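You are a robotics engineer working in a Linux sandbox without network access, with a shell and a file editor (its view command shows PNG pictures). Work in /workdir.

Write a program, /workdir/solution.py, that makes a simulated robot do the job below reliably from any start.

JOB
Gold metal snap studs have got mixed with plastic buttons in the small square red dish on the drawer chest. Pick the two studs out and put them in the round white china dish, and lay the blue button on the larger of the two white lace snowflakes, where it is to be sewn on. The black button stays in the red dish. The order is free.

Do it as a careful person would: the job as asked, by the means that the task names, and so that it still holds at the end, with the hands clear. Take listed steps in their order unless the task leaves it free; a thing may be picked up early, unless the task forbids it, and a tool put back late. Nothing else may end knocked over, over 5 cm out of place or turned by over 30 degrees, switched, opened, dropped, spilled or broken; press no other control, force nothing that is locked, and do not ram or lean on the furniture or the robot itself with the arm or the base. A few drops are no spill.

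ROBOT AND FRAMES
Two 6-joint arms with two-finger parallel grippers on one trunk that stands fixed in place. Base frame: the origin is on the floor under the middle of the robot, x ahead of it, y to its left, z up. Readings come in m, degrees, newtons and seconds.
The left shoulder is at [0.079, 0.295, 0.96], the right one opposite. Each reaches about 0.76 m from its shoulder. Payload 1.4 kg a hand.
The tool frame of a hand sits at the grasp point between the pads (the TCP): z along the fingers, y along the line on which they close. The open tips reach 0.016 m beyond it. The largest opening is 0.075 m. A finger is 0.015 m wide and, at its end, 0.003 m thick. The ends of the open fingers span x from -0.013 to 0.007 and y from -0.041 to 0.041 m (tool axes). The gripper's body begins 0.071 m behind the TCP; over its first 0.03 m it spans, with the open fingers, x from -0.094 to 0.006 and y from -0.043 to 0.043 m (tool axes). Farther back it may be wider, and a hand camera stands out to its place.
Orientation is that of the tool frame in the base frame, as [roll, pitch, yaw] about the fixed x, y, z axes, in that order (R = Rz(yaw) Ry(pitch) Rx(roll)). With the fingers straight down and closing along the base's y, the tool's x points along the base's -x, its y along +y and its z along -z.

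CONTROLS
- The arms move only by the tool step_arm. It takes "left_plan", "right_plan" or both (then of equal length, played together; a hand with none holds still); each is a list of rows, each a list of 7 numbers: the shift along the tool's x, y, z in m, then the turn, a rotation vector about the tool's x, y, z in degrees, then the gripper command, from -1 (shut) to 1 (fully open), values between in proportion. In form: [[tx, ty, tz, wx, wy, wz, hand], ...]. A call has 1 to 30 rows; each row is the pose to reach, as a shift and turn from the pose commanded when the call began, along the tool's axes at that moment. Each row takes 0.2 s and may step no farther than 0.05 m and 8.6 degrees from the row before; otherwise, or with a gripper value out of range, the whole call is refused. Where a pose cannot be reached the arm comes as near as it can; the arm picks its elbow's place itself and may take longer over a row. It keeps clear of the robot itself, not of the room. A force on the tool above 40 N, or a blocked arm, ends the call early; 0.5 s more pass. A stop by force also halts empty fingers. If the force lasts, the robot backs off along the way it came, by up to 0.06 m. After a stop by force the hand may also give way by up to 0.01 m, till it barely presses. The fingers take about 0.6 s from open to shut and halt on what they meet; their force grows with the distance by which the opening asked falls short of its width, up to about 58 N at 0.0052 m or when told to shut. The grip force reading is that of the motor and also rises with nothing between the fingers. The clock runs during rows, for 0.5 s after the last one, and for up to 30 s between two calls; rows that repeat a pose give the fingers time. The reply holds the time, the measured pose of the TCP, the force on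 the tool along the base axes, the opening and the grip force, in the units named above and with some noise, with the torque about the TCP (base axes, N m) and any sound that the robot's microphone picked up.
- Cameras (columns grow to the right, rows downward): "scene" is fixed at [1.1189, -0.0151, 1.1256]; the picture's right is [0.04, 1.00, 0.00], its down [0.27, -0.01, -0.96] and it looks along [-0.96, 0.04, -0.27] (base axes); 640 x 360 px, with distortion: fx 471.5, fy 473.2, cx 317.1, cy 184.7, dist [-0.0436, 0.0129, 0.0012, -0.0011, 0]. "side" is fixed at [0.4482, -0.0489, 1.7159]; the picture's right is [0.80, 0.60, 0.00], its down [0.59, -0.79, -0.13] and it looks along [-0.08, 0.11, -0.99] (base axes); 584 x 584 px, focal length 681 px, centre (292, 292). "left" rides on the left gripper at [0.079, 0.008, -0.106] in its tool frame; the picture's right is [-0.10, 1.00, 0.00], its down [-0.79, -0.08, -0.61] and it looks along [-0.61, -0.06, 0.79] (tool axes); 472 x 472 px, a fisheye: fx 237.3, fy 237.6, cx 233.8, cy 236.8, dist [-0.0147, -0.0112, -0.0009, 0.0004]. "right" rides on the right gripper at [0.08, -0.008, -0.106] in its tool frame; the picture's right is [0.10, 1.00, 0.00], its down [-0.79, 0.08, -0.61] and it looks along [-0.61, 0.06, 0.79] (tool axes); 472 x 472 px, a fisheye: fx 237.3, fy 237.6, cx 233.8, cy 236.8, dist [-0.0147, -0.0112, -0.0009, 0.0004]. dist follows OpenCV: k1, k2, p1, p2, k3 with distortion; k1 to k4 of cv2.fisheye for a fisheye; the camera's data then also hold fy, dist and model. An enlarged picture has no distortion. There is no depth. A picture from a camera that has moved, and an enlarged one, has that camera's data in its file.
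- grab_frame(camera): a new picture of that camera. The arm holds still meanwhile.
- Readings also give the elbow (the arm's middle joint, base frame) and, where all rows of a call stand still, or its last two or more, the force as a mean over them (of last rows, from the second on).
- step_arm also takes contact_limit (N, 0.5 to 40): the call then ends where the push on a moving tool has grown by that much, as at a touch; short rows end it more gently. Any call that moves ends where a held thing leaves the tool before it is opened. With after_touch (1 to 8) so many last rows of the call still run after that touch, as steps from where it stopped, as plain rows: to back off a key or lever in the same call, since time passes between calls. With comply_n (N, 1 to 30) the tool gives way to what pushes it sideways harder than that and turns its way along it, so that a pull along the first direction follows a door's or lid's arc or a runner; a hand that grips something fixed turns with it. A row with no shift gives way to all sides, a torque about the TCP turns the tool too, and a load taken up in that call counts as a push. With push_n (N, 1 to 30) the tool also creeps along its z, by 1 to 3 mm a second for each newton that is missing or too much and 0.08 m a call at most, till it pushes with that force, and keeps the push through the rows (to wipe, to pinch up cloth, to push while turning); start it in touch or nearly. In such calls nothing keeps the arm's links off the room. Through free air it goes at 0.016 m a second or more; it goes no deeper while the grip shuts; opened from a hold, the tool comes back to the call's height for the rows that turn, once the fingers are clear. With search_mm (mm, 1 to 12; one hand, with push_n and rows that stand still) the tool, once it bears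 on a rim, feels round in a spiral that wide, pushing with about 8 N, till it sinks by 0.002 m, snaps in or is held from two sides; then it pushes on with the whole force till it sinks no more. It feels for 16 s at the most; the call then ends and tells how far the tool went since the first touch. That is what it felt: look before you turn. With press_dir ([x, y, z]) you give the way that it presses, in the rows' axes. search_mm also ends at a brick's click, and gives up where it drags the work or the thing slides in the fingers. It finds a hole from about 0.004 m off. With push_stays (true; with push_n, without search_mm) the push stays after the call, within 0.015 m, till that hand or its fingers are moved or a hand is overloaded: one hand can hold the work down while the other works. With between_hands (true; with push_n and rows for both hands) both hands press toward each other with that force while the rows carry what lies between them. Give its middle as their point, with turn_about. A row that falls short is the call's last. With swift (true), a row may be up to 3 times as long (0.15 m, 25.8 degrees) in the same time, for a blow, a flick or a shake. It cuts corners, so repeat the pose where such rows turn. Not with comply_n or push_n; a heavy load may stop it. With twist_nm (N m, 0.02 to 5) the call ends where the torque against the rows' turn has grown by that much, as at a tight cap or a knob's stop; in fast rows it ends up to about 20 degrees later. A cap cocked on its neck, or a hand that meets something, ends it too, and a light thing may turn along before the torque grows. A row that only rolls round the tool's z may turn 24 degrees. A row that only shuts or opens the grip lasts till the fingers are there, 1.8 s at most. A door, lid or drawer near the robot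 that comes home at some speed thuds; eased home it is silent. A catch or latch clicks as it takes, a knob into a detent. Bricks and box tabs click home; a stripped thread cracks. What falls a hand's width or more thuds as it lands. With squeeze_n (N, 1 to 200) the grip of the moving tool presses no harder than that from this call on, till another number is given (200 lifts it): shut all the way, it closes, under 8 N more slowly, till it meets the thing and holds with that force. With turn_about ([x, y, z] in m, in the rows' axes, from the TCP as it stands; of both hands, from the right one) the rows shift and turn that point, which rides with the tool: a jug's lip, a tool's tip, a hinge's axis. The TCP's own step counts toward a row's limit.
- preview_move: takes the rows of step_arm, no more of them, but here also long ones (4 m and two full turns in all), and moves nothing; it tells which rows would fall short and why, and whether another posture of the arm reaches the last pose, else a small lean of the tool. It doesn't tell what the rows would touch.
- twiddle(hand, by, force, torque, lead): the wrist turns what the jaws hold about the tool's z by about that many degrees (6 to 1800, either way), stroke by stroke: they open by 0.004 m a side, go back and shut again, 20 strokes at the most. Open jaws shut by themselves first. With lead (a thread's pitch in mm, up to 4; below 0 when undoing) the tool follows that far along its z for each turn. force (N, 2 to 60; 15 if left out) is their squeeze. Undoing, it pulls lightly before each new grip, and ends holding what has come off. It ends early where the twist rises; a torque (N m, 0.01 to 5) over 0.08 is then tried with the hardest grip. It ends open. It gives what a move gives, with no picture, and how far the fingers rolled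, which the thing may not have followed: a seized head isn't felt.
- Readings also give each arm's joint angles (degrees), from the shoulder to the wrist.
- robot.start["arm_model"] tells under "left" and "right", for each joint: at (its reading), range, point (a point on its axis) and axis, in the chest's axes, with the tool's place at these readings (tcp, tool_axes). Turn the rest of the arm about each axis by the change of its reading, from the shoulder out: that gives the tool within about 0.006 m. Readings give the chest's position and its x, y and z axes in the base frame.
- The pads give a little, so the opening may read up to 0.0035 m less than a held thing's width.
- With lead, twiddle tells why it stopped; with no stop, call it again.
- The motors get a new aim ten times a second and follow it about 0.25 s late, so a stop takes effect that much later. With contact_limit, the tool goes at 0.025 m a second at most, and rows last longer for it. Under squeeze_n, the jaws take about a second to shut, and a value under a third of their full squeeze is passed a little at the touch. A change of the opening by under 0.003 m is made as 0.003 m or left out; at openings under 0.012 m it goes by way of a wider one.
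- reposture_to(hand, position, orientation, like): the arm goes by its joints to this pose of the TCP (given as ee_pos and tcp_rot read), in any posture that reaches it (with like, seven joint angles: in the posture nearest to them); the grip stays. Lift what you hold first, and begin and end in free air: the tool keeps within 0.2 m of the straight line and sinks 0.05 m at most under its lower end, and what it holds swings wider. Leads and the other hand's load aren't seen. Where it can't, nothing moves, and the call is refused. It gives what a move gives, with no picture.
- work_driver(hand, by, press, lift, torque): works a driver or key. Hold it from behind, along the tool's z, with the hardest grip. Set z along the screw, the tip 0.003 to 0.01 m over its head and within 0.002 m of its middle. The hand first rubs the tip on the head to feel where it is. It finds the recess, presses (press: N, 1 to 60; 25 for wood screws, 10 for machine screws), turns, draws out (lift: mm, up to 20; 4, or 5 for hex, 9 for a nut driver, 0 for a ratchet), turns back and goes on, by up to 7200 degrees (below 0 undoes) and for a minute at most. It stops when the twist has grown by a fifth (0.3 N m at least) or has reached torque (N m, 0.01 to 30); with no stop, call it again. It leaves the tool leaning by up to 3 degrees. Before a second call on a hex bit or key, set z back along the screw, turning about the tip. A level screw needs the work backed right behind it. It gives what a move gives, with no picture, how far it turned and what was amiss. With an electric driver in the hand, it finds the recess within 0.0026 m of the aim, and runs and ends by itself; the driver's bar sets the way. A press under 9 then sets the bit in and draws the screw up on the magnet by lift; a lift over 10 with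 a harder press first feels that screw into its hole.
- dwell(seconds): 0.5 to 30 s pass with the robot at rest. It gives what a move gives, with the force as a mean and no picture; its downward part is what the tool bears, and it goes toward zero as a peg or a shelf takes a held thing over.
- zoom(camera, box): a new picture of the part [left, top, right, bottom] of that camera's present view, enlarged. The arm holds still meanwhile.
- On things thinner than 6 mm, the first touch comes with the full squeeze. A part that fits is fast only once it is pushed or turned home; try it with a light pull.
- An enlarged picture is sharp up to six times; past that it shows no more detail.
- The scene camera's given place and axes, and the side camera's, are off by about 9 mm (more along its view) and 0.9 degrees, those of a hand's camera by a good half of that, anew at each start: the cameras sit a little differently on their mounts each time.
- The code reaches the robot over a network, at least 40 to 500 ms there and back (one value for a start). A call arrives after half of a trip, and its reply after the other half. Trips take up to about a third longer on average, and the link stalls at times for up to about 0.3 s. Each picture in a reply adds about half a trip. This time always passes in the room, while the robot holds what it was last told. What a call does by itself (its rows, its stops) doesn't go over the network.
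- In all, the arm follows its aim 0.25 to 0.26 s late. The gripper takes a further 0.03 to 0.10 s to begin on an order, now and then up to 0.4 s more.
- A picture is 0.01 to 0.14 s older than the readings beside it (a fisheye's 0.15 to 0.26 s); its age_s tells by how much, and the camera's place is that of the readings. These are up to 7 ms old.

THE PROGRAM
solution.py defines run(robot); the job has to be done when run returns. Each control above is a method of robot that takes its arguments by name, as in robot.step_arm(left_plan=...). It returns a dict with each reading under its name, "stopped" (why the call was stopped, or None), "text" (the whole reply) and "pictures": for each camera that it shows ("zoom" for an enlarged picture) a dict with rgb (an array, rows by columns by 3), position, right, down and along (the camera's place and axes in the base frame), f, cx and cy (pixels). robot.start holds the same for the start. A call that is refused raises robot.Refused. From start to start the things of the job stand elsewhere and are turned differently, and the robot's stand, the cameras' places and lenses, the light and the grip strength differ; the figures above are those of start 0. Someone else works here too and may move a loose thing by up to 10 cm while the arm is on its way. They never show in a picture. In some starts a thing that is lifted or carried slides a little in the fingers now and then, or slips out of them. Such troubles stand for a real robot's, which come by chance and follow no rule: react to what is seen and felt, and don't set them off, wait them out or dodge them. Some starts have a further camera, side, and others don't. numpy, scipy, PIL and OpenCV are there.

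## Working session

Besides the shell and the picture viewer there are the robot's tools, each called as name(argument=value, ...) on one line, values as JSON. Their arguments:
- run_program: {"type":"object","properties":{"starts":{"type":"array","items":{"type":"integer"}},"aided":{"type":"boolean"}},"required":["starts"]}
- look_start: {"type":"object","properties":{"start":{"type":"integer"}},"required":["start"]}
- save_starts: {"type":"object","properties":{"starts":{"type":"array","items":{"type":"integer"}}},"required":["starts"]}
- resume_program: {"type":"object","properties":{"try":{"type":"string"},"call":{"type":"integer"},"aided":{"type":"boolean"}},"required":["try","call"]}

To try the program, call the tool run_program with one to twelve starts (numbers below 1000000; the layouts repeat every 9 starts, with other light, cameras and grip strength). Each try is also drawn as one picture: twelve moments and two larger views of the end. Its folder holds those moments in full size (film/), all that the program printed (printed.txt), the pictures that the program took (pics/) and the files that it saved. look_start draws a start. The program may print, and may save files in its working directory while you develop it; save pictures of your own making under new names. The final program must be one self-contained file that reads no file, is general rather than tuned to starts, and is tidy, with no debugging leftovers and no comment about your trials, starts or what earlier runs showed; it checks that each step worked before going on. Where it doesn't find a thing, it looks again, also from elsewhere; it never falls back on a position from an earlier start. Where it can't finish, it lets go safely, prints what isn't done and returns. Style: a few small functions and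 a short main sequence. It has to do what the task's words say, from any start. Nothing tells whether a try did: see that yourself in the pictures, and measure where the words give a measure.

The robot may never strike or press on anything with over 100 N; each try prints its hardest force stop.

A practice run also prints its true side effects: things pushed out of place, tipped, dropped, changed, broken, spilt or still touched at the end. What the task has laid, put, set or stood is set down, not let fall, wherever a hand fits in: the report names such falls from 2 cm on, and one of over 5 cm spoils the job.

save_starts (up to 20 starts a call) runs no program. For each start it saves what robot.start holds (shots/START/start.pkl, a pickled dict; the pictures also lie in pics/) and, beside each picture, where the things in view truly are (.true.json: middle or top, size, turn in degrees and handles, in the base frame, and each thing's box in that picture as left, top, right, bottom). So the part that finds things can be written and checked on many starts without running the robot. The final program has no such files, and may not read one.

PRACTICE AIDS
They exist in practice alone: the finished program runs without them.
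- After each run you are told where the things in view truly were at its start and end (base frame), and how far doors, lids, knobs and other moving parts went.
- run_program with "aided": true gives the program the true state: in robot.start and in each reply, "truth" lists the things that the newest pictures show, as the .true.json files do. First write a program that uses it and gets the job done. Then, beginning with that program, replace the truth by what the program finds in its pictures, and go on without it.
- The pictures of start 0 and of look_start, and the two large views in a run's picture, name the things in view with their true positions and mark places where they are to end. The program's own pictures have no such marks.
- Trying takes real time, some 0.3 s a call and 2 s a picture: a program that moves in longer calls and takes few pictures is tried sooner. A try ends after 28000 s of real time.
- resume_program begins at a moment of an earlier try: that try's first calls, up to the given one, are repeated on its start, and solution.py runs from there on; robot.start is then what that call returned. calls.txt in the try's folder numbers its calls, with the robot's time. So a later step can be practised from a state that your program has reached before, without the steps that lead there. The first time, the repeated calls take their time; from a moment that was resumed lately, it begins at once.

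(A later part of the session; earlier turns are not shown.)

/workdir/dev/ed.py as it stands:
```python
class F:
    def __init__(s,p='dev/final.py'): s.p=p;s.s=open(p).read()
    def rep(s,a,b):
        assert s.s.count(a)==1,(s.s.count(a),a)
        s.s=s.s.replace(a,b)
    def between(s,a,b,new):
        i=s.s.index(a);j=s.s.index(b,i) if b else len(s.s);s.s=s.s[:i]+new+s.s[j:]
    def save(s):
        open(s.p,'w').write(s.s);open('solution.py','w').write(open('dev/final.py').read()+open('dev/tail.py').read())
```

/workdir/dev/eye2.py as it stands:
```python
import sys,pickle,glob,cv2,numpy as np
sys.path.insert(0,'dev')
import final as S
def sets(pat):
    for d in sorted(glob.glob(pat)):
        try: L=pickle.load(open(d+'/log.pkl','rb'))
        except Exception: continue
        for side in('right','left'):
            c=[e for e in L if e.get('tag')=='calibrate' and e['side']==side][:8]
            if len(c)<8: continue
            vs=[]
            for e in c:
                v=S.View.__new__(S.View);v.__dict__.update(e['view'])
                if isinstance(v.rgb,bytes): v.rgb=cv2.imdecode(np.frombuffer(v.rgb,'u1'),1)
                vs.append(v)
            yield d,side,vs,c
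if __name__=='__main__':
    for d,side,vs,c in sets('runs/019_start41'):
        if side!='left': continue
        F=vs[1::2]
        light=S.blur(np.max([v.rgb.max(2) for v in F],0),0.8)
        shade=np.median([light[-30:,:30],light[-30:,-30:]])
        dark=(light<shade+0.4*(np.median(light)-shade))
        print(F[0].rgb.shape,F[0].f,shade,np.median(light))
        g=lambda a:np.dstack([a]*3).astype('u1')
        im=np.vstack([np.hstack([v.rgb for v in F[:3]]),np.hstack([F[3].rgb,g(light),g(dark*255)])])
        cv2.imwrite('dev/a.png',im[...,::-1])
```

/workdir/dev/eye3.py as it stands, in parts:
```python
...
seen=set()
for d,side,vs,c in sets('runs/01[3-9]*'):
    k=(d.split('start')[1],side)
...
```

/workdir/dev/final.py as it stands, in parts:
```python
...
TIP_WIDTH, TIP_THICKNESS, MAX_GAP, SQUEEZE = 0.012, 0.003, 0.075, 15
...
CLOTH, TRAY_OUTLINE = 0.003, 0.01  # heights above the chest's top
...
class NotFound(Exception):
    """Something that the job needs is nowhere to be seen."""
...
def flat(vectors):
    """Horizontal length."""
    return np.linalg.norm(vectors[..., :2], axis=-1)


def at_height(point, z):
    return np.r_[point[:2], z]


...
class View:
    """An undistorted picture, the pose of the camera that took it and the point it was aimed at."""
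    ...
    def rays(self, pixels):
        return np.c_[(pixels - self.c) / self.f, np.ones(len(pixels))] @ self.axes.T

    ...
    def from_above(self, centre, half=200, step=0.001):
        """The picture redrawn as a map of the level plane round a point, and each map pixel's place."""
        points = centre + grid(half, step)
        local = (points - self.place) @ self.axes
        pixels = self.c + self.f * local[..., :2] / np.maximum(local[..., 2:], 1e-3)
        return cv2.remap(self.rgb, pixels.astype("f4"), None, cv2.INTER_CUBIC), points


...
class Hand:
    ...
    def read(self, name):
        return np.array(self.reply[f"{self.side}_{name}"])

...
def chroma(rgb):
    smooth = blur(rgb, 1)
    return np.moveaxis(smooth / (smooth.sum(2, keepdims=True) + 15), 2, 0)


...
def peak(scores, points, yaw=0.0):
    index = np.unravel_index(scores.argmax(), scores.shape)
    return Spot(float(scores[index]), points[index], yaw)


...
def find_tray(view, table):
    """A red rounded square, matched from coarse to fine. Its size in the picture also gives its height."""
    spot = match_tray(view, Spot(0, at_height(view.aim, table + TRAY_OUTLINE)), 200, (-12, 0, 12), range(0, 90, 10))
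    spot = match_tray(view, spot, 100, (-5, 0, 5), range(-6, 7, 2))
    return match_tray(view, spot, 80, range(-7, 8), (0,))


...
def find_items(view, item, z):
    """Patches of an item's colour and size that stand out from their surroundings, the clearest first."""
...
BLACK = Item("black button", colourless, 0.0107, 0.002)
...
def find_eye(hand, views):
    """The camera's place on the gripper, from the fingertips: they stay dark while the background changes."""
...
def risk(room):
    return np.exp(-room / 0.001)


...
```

```bash
cd /workdir && cat runs/019_start42/brief.txt | sed -E 's/rel z/down/g' | cut -c1-330; cat > dev/blk.py <<'E'
import sys
sys.path.insert(0,'dev')
from eye2 import *
np.set_printoptions(suppress=True,precision=1,linewidth=200)
ims=[];seen=set()
for d in sorted(glob.glob('runs/01[3-9]*')+glob.glob('runs/02*')):
    k=d.split('start')[1]
    try: L=pickle.load(open(d+'/log.pkl','rb'))
    except Exception: continue
    e=L[-1]
    if e['side']!='left' or k in seen: continue
    seen.add(k)
    v=S.View.__new__(S.View);v.__dict__.update(e['view']);v.rgb=cv2.imdecode(np.frombuffer(v.rgb,'u1'),1)
    sp=[s for s in S.find_items(v,S.BLACK,e['table']+0.006) if S.flat(s.centre-v.aim)<0.06]
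    txt=' '.join('%.2f@%.0f'%(s.score,1000*S.flat(s.centre-v.aim)) for s in sp)
    im=v.from_above(S.at_height(v.aim,e['table']+0.006),100,0.0006)[0].copy()
    cv2.putText(im,k+' '+txt,(2,12),0,0.42,(255,255,0),1);ims.append(im)
while len(ims)%8: ims.append(0*ims[0])
cv2.imwrite('dev/a.png',np.vstack([np.hstack(ims[i:i+8]) for i in range(0,len(ims),8)])[...,::-1])
E
python dev/blk.py
```

```text
  right table 756 sag [ 1.1  3.3 -2.5] eye [  69.7   -8.  -115.1] | n=0 | 
    t27 loose [425.2  -0.1 768.8] | r0.2 yaw0 lean4 b1 op22 | z765.6 | shut g11.6 | rel [ 1.4 -0.3  0.7] g11.7 | carry [ 439.3 -232.3  768.7] g11.7 | down766.8 F1.6 | n=1 | 
    t80 loose [426.7  37.4 765.7] | r0.2 yaw-50 lean2 b3 op22 | z766.4 | shut g11.9 | STOP 102.8 rise stopped in row 3 (right hand): the held thing left [417.3  34.2 785.2] | LOST 102.8 rise [417.3  34.2 785.2] | rel [1.2 0.3 0.7] g0.0 | carry None g0.0 | n=1 | 
    t112 loose [424.2  37.6 766.1] | r0.1 yaw-50 lean2 b3 op23 | z766.4 | shut g11.7 | rel [ 1.4 -2.2  0.7] g11.7 | carry [ 453.3 -238.3  769.1] g11.7 | STOP 150.4 lower stopped in row 2 (right hand): the held thing left [ 453.8 -238.5  781.6] | LOST 150.4 lower [ 453.8 -238.5  781.6] | n=2 | 
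  left table 755 sag [ 0.6 -0.1 -1.8] eye [  70.1   12.6 -125.8] | n=0 | 
    t184 loose [467.4 -11.1 769.4] | r0.2 yaw-60 lean8 b5 op29 | z765.2 | shut g20.7 | rel [ 7.  -0.3  2. ] g20.7 | carry [469.8 190.1 766.2] g20.7 | down766.2 F0.9 | n=1 | n=1
```

View /workdir/dev/a.png

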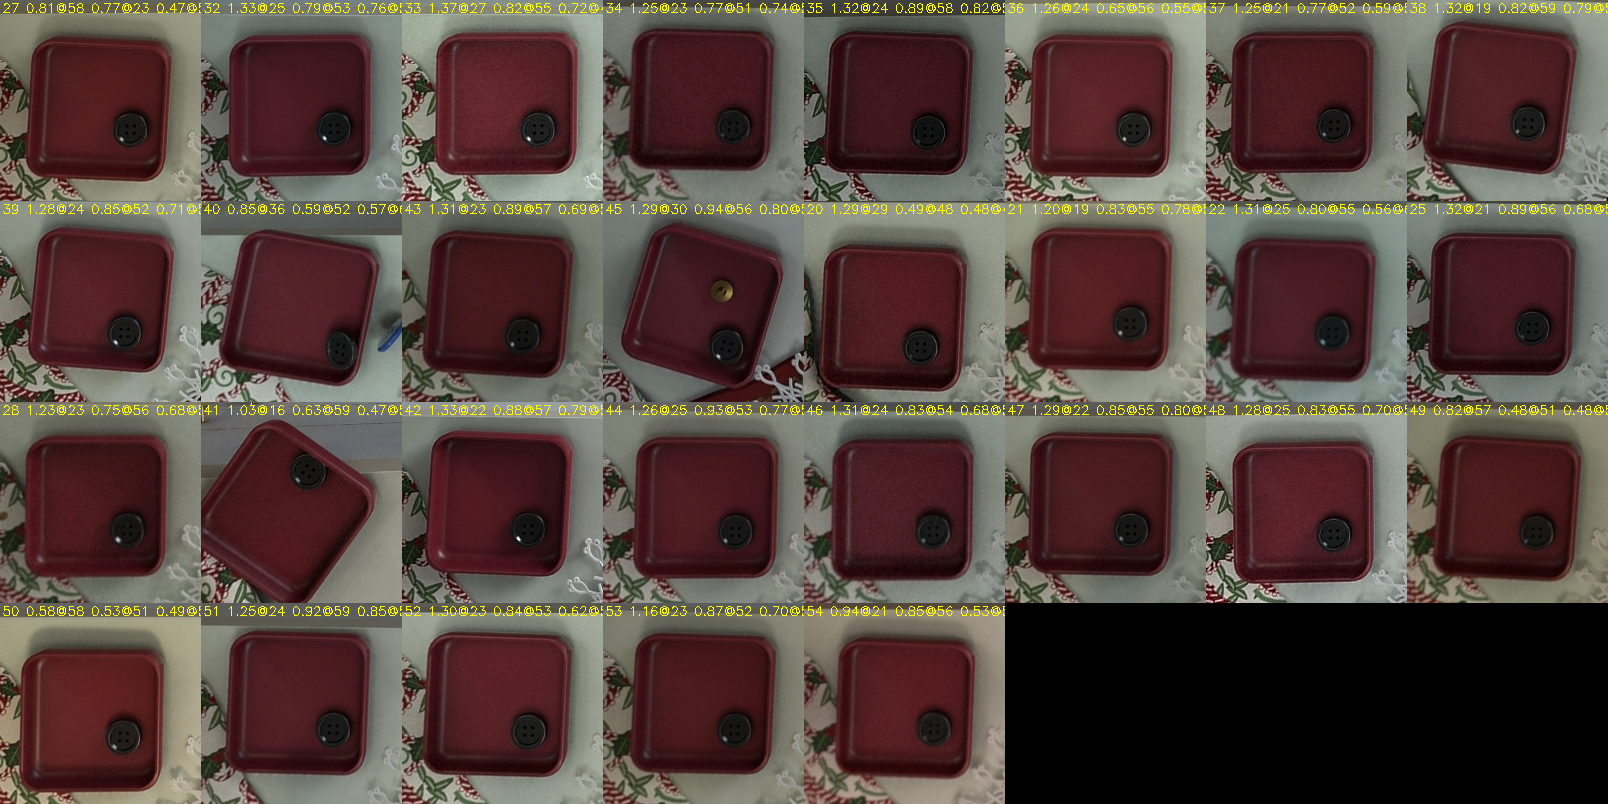

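```bash
cd /workdir && cat > dev/cast.py <<'E'
import sys,re
sys.path.insert(0,'dev')
from eye2 import *
np.set_printoptions(suppress=True,precision=3,linewidth=200)
def V(e):
    v=S.View.__new__(S.View);v.__dict__.update(e['view']);v.rgb=cv2.imdecode(np.frombuffer(v.rgb,'u1'),1);return v
seen=set()
for d in sorted(glob.glob('runs/01[3-9]*')+glob.glob('runs/02*')):
    k=d.split('start')[1]
    try: L=pickle.load(open(d+'/log.pkl','rb'))
    except Exception: continue
    if L[-1]['side']!='left' or k in seen: continue
    seen.add(k);out=k
    for side,P in(('right',S.BOWL),('left',S.FLAKE)):
        e=[e for e in L if e['side']==side and e['tag']=='count'][0];v=V(e);s=P.find(v,e['table'])
        im=v.from_above(s.centre,30)[0];c=S.chroma(im);m=im.min(2)>np.percentile(im.min(2),60)
        c=np.array([np.median(x[m]) for x in c]);out+=' | %.2f ptp %.3f r-b %+.3f'%(s.score,np.ptp(c),c[0]-c[2])
    e=L[-1];v=V(e)
    for tol in(0.07,0.1,0.13):
        it=S.BLACK._replace(colour=lambda rgb:np.ptp(S.chroma(rgb),axis=0)<tol)
        out+=' | '+','.join('%.2f'%s.score for s in S.find_items(v,it,e['table']+0.006) if S.flat(s.centre-v.aim)<0.04)
    print(out)
E
python dev/cast.py
```

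```text
27 | 1.69 ptp 0.026 r-b +0.026 | 1.41 ptp 0.048 r-b +0.048 | 0.77 | 1.20 | 1.30
32 | 1.70 ptp 0.043 r-b -0.043 | 1.63 ptp 0.018 r-b -0.015 | 1.33 | 1.41 | 1.48
33 | 1.68 ptp 0.015 r-b +0.001 | 1.63 ptp 0.017 r-b -0.003 | 1.37 | 1.42 | 1.48
34 | 1.59 ptp 0.016 r-b -0.016 | 1.86 ptp 0.007 r-b +0.002 | 1.25 | 1.37 | 1.45
35 | 1.72 ptp 0.017 r-b -0.017 | 1.49 ptp 0.014 r-b -0.006 | 1.32 | 1.39 | 1.47
36 | 1.55 ptp 0.015 r-b +0.006 | 1.88 ptp 0.019 r-b +0.013 | 1.26 | 1.38 | 1.43
37 | 1.59 ptp 0.009 r-b +0.009 | 1.86 ptp 0.009 r-b +0.008 | 1.25 | 1.34 | 1.41
38 | 1.70 ptp 0.021 r-b -0.021 | 1.96 ptp 0.014 r-b +0.005 | 1.32 | 1.39 | 1.49
39 | 1.80 ptp 0.005 r-b -0.001 | 1.65 ptp 0.012 r-b +0.005 | 1.28 | 1.36 | 1.44
40 | 1.44 ptp 0.023 r-b -0.021 | 1.89 ptp 0.015 r-b -0.008 | 0.85 | 0.88 | 0.91
43 | 1.74 ptp 0.011 r-b +0.004 | 1.85 ptp 0.015 r-b +0.010 | 1.31 | 1.40 | 1.49
45 | 1.52 ptp 0.021 r-b +0.021 | 1.79 ptp 0.007 r-b -0.007 | 1.29 | 1.38 | 1.44
20 | 1.71 ptp 0.009 r-b +0.001 | 1.69 ptp 0.018 r-b +0.017 | 1.29 | 1.39 | 1.49
21 | 1.62 ptp 0.012 r-b +0.009 | 1.71 ptp 0.023 r-b +0.023 | 1.20 | 1.30 | 1.42
22 | 1.55 ptp 0.025 r-b -0.025 | 1.50 ptp 0.025 r-b -0.025 | 1.31 | 1.44 | 1.51
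25 | 1.53 ptp 0.028 r-b -0.028 | 1.61 ptp 0.014 r-b -0.012 | 1.32 | 1.41 | 1.49
28 | 1.84 ptp 0.016 r-b -0.006 | 1.84 ptp 0.019 r-b +0.018 | 1.23 | 1.36 | 1.42
41 | 1.73 ptp 0.018 r-b +0.016 | 1.68 ptp 0.023 r-b +0.023 | 1.03 | 1.14 | 1.20
42 | 1.92 ptp 0.017 r-b -0.017 | 1.73 ptp 0.005 r-b -0.002 | 1.33 | 1.39 | 1.49
44 | 1.71 ptp 0.014 r-b -0.014 | 1.64 ptp 0.011 r-b +0.011 | 1.26 | 1.38 | 1.42
46 | 1.80 ptp 0.014 r-b -0.001 | 1.93 ptp 0.007 r-b -0.000 | 1.31 | 1.40 | 1.46
47 | 1.57 ptp 0.024 r-b +0.024 | 1.91 ptp 0.011 r-b +0.004 | 1.29 | 1.39 | 1.47
48 | 1.51 ptp 0.020 r-b -0.020 | 1.52 ptp 0.005 r-b -0.002 | 1.28 | 1.36 | 1.44
49 | 1.60 ptp 0.019 r-b -0.004 | 1.46 ptp 0.054 r-b +0.054 | 0.45 | 1.14 | 1.29
50 | 1.62 ptp 0.018 r-b -0.000 | 1.28 ptp 0.056 r-b +0.056 |  | 1.15 | 1.31
51 | 1.70 ptp 0.001 r-b +0.000 | 1.80 ptp 0.007 r-b +0.005 | 1.25 | 1.34 | 1.40
52 | 1.68 ptp 0.042 r-b -0.042 | 1.60 ptp 0.016 r-b +0.011 | 1.30 | 1.42 | 1.50
53 | 1.86 ptp 0.052 r-b +0.052 | 1.46 ptp 0.027 r-b +0.027 | 1.16 | 1.28 | 1.35
54 | 1.47 ptp 0.012 r-b -0.010 | 1.55 ptp 0.054 r-b +0.054 | 0.94 | 1.11 | 1.24
```

```bash
cd /workdir && ls runs/019_start50/pics | head -8; cat > dev/cast2.py <<'E'
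import sys,re
sys.path.insert(0,'dev')
from eye2 import *
from multiprocessing import Pool
np.set_printoptions(suppress=True,precision=3,linewidth=200)
def V(e,g=1):
    v=S.View.__new__(S.View);v.__dict__.update(e['view']);v.rgb=np.clip(cv2.imdecode(np.frombuffer(v.rgb,'u1'),1)*g,0,255).astype('u1');return v
def gains(views):
    px=np.reshape([v.rgb[::4,::4] for v in views],(-1,3))
    pale=np.median(px[px.min(1)>np.percentile(px.min(1),90)],0)
    return pale.max()/pale
def job(d):
    L=pickle.load(open(d+'/log.pkl','rb'));out=d.split('start')[1]
    for side,P,I in(('right',S.BOWL,S.STUD),('left',S.FLAKE,S.BLUE)):
        G=gains([V(e) for e in L if e['side']==side and e['tag']=='calibrate'][::2])
        e=[e for e in L if e['side']==side and e['tag']=='count'][-1 if side=='right' else -2]
        t=[e for e in L if e['side']==side and e['tag']=='locate'][0]
        out+=' ||'
        for g in(1,G):
            v=V(e,g);s=P.find(v,e['table'])
            im=v.from_above(s.centre,30)[0];c=S.chroma(im);m=im.min(2)>np.percentile(im.min(2),60)
            c=np.array([np.median(x[m]) for x in c])
            it=','.join('%.1f'%q.score for q in S.find_items(v,I,e['table']+P.floor) if S.flat(q.centre-s.centre)<P.radius)
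            w=V(t,g);tr=S.find_tray(w,t['table'])
            i2=','.join('%.1f'%q.score for q in S.find_items(w,I,t['table']+.006) if S.flat(q.centre-tr.centre)<.04)
            out+=' %+.2f %.1f[%s] %.1f[%s];'%(c[0]-c[2],s.score,it,tr.score,i2)
    return out
ds=sorted(glob.glob('runs/01[349]*'))
with Pool(4) as p:
    for o in p.imap(job,ds): print(o)
E
python dev/cast2.py
```

```text
000_left.json
000_left.png
000_right.json
000_right.png
000_scene.json
000_scene.png
000_side.json
000_side.png
27 || +0.02 1.6[1.2,1.1] 1.8[1.5,1.5]; -0.01 1.7[1.0,0.8] 1.8[1.4,1.3]; || +0.05 1.5[1.5] 1.8[1.5]; +0.00 1.6[1.5] 1.8[1.5];
32 || -0.04 1.7[0.8,0.8] 1.8[1.2,1.2]; -0.02 1.7[0.9,0.8] 1.8[1.3,1.3]; || -0.02 1.5[1.5] 1.8[1.5]; -0.00 1.5[1.5] 1.8[1.5];
33 || +0.00 1.7[1.1,1.0] 1.8[1.3,1.3]; -0.02 1.7[0.8,0.7] 1.8[1.2,1.1]; || -0.01 1.6[1.5] 1.8[1.5]; +0.00 1.6[1.5] 1.8[1.5];
34 || -0.02 1.5[1.3,0.9] 1.9[1.4,1.3]; -0.03 1.5[1.3,0.8] 1.9[1.4,1.3]; || +0.00 1.6[1.5] 1.8[1.5]; +0.00 1.5[1.5] 1.8[1.5];
35 || -0.02 1.7[0.9,0.9] 1.7[1.3,1.3]; -0.02 1.7[0.8,0.8] 1.8[1.3,1.2]; || -0.01 1.6[1.5] 1.9[1.5]; +0.00 1.5[1.5] 1.9[1.5];
36 || +0.01 1.5[0.9,0.9] 1.8[1.4,1.3]; -0.01 1.5[0.8,0.7] 1.8[1.4,1.2]; || +0.01 1.6[1.5] 1.8[1.5]; -0.00 1.6[1.5] 1.8[1.5];
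37 || +0.01 1.5[1.2] 1.9[1.4,1.4]; -0.02 1.5[1.0] 1.9[1.4,1.3]; || +0.00 1.5[1.5] 1.8[1.5]; +0.00 1.5[1.5] 1.8[1.5];
38 || -0.02 1.6[0.8,0.8] 1.6[1.4,1.3]; -0.02 1.6[0.8,0.8] 1.8[1.4,1.2]; || +0.00 1.3[1.5] 1.8[1.5]; +0.00 1.3[1.5] 1.8[1.5];
39 || -0.00 1.9[1.1,0.8] 1.6[1.3,1.3]; -0.01 1.9[1.0,0.8] 1.6[1.3,1.2]; || +0.00 1.7[1.2] 1.8[1.5]; +0.00 1.7[1.3] 1.8[1.5];
40 || -0.02 1.5[0.7] 1.6[1.0,1.0]; -0.02 1.5[0.7] 1.8[1.0,0.9]; || -0.01 1.7[] 1.9[1.5]; +0.00 1.7[] 1.9[1.5];
43 || +0.00 1.8[0.8,0.8] 1.8[1.4,1.3]; -0.02 1.8[0.7,0.7] 1.8[1.4,1.2]; || +0.01 1.9[1.5] 1.9[1.5]; +0.00 1.9[1.5] 1.9[1.5];
45 || +0.02 1.4[1.2] 1.7[1.4,1.4]; -0.01 1.4[1.0] 1.8[1.4,1.3]; || -0.01 1.6[1.0] 1.8[1.5]; -0.00 1.6[1.0] 1.8[1.5];
41 || +0.02 1.7[1.1,1.0] 1.7[1.5,1.4]; -0.01 1.7[1.0,0.8] 1.7[1.4,1.3]; || +0.02 1.8[1.5] 1.8[1.4]; +0.00 1.7[1.5] 1.8[1.4];
42 || -0.01 1.6[1.0,1.0] 1.7[1.2,1.2]; -0.00 1.6[1.0,1.0] 1.7[1.2,1.2]; || -0.00 1.8[1.5] 1.8[1.5]; +0.01 1.8[1.5] 1.8[1.5];
44 || -0.01 1.6[1.0,0.9] 1.7[1.4,1.3]; -0.02 1.6[0.9,0.8] 1.7[1.3,1.2]; || +0.01 1.6[1.5] 1.8[1.5]; +0.00 1.6[1.5] 1.8[1.5];
46 || +0.00 1.8[0.9,0.8] 1.6[1.5,1.3]; -0.01 1.9[0.8,0.7] 1.7[1.4,1.2]; || -0.00 2.0[1.5] 1.8[1.5]; +0.00 1.9[1.5] 1.8[1.5];
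47 || +0.03 1.6[1.1,1.1] 1.8[1.4,1.4]; -0.01 1.6[0.9,0.9] 1.9[1.3,1.3]; || +0.00 1.9[1.5] 1.8[1.5]; -0.00 1.8[1.5] 1.8[1.5];
48 || -0.02 1.7[0.9,0.7] 1.8[1.2,1.1]; -0.02 1.7[0.8,0.6] 1.8[1.2,1.1]; || -0.00 1.5[1.5] 1.8[1.5]; +0.00 1.5[1.5] 1.8[1.5];
49 || -0.01 1.5[0.9,0.6] 1.5[1.3,1.3]; -0.02 1.5[0.8,0.5] 1.6[1.2,1.2]; || +0.05 1.4[1.5] 1.8[1.5]; +0.01 1.5[1.5] 1.8[1.5];
50 || +0.00 1.5[1.0,0.9] 1.4[1.4,1.3]; -0.01 1.4[0.9,0.7] 1.5[1.4,1.2]; || +0.05 1.2[1.5] 1.8[1.5]; +0.00 1.5[1.5] 1.8[1.5];
51 || +0.00 1.8[0.9,0.9] 1.8[1.4,1.4]; -0.02 1.8[0.8,0.7] 1.8[1.3,1.2]; || +0.00 1.9[1.5] 1.8[1.5]; +0.00 1.8[1.5] 1.9[1.5];
52 || -0.04 1.6[0.6,0.5] 1.5[1.1,1.1]; -0.02 1.6[0.7,0.6] 1.8[1.2,1.2]; || +0.01 1.5[1.5] 1.8[1.5]; +0.00 1.4[1.5] 1.8[1.5];
53 || +0.05 1.8[1.4,1.3] 1.8[1.5,1.5]; -0.01 1.8[1.1,1.0] 1.8[1.3,1.3]; || +0.03 1.6[1.5] 1.8[1.5]; +0.00 1.6[1.5] 1.8[1.5];
54 || -0.01 1.4[0.9,0.9] 1.8[1.4,1.3]; -0.01 1.4[0.9,0.8] 1.8[1.3,1.3]; || +0.05 1.3[1.4] 1.9[1.4]; +0.00 1.5[1.5] 1.9[1.5];
```

```bash
cd /workdir && cat > dev/cast3.py <<'E'
import sys,re
sys.path.insert(0,'dev')
from eye2 import *
def V(e,g=1):
    v=S.View.__new__(S.View);v.__dict__.update(e['view']);v.rgb=np.clip(cv2.imdecode(np.frombuffer(v.rgb,'u1'),1)*g,0,255).astype('u1');return v
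def pale(px):
    px=px.reshape(-1,3);p=np.median(px[px.min(1)>np.percentile(px.min(1),90)],0);return (p[0]-p[2])/p.sum()
R=[]
for d in sorted(glob.glob('runs/01[349]*')):
    L=pickle.load(open(d+'/log.pkl','rb'));r=[]
    for side in('right','left'):
        r+=[pale(np.array([V(e).rgb[::4,::4] for e in L if e['side']==side and e['tag']=='calibrate'][::2])),pale(cv2.imread(d+'/pics/000_%s.png'%side)[...,::-1])]
    R.append(r)
R=np.array(R);print(R.mean(0),R.std(0),(R[:,0]-R[:,1]).std(),(R[:,2]-R[:,3]).std(),abs(R[:,0]-R[:,1]).max(),abs(R[:,2]-R[:,3]).max())
E
python dev/cast3.py
```

```text
[0.01265692 0.01858374 0.00927158 0.01606458] [0.02001763 0.0202872  0.02132094 0.02258425] 0.003570351835262933 0.004034677603316925 0.01149783567194719 0.01683744983153844
```

```bash
cd /workdir && python - <<'E'
import glob,cv2,numpy as np
P=[]
for f in glob.glob('runs/01[349]*/pics/000_[lr]*.png'):
    px=cv2.imread(f)[...,::-1].reshape(-1,3);p=np.median(px[px.min(1)>np.percentile(px.min(1),90)],0);P.append(p)
P=np.array(P);print(P.min(0),P.max(0));P/=P.mean(1,keepdims=True);print(P.mean(0),P.std(0))
E
cp dev/final.py dev/final_v12.py
python - <<'E'
import sys;sys.path.insert(0,'/workdir/dev')
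from ed import F
f=F()
f.rep('''CLOTH, TRAY_OUTLINE = 0.003, 0.01  # heights above the chest's top
''','''CLOTH, TRAY_OUTLINE = 0.003, 0.01  # heights above the chest's top
CREAM = np.array([1.0, 1.0, 0.95])  # the colour of the chest's top
''')
f.rep('''        self.sag, self.opening, self.took_at = np.eye(3), MAX_GAP, None
''','''        self.gains = colour_gains(self.lens["rgb"])
        self.sag, self.opening, self.took_at = np.eye(3), MAX_GAP, None
''')
f.rep('''        return View(picture, self.tip + self.axes @ self.eye, self.axes @ self.eye_axes, aim)
''','''        picture = dict(picture, rgb=np.minimum(picture["rgb"] * self.gains, 255).astype("u1"))
        return View(picture, self.tip + self.axes @ self.eye, self.axes @ self.eye_axes, aim)
''')
f.rep('''def blur(image, sigma):''','''def colour_gains(rgb):
    """The factors that undo a camera's colour cast, judged by the palest part of its picture."""
    pale = np.median(rgb[rgb.min(2) >= np.percentile(rgb.min(2), 90)], 0) / CREAM
    return pale.max() / pale


def blur(image, sigma):''')
f.rep("np.ptp(chroma(rgb), axis=0) < 0.07","np.ptp(chroma(rgb), axis=0) < 0.08")
f.rep('''    return eye if np.linalg.norm(eye - hand.eye) < 0.02 else hand.eye
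''','''    abreast = abs(rays[0, 0] - rays[1, 0]) < 0.06 * abs(rays[0, 1] - rays[1, 1])
    return eye if abreast and np.linalg.norm(eye - hand.eye) < 0.04 else None
''')
f.rep('''    for reach in (0.43, 0.47):
        views,''','''    for reach in (0.43, 0.47, 0.39):
        views,''')
f.rep('''        hand.eye = find_eye(hand, fingers)
        for view, tip, tool in zip(views, tips, axes):
            view.place = tip + tool @ hand.eye
''','''        eye = find_eye(hand, fingers)
        if eye is None:
            continue
        for view, tip, tool in zip(views, tips, axes):
            view.place = tip + tool @ eye
''')
f.rep('''raise NotFound("the chest's top is not to be found")''','''raise NotFound("the fingertips or the chest's top are not to be seen")''')
f.rep('''    hand.table, hand.sag = x[0], Rotation.from_rotvec(x[1:4]).as_matrix()''','''    hand.eye, hand.table, hand.sag = eye, x[0], Rotation.from_rotvec(x[1:4]).as_matrix()''')
f.rep("risk(bite + 0.0015)","risk(bite + 0.001)")
f.rep("for allowed in (0.6, 1.2, np.inf):","for allowed in (0.6, 0.8, 1.2, np.inf):")
f.save()
E
awk 'length>120{print FILENAME": "FNR}' dev/final.py
```

```text
[139. 133. 122.] [212. 220. 206.]
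[1.01310803 1.02575642 0.96113555] [0.03271958 0.0114307  0.03279544]
dev/final.py: 344
```

```bash
cd /workdir && python - <<'E'
import sys;sys.path.insert(0,'/workdir/dev')
from ed import F
f=F()
f.rep("CREAM = np.array([1.0, 1.0, 0.95])","CREAM = np.array([1.0, 1.01, 0.95])")
f.rep('''    return peak((rim * np.minimum(1.8, 0.9 + 3 * inside) + 1.2 * (inside - outside) - 15 * off) * (off < within), points)
''','''    scores = rim * np.minimum(1.8, 0.9 + 3 * inside) + 1.2 * (inside - outside) - 15 * off
    return peak(scores * (off < within), points)
''')
f.save()
E
awk 'length>120{print FILENAME": "FNR}' dev/final.py; python -c "import ast;ast.parse(open('/workdir/solution.py').read())"
```

```text
(no output)
```

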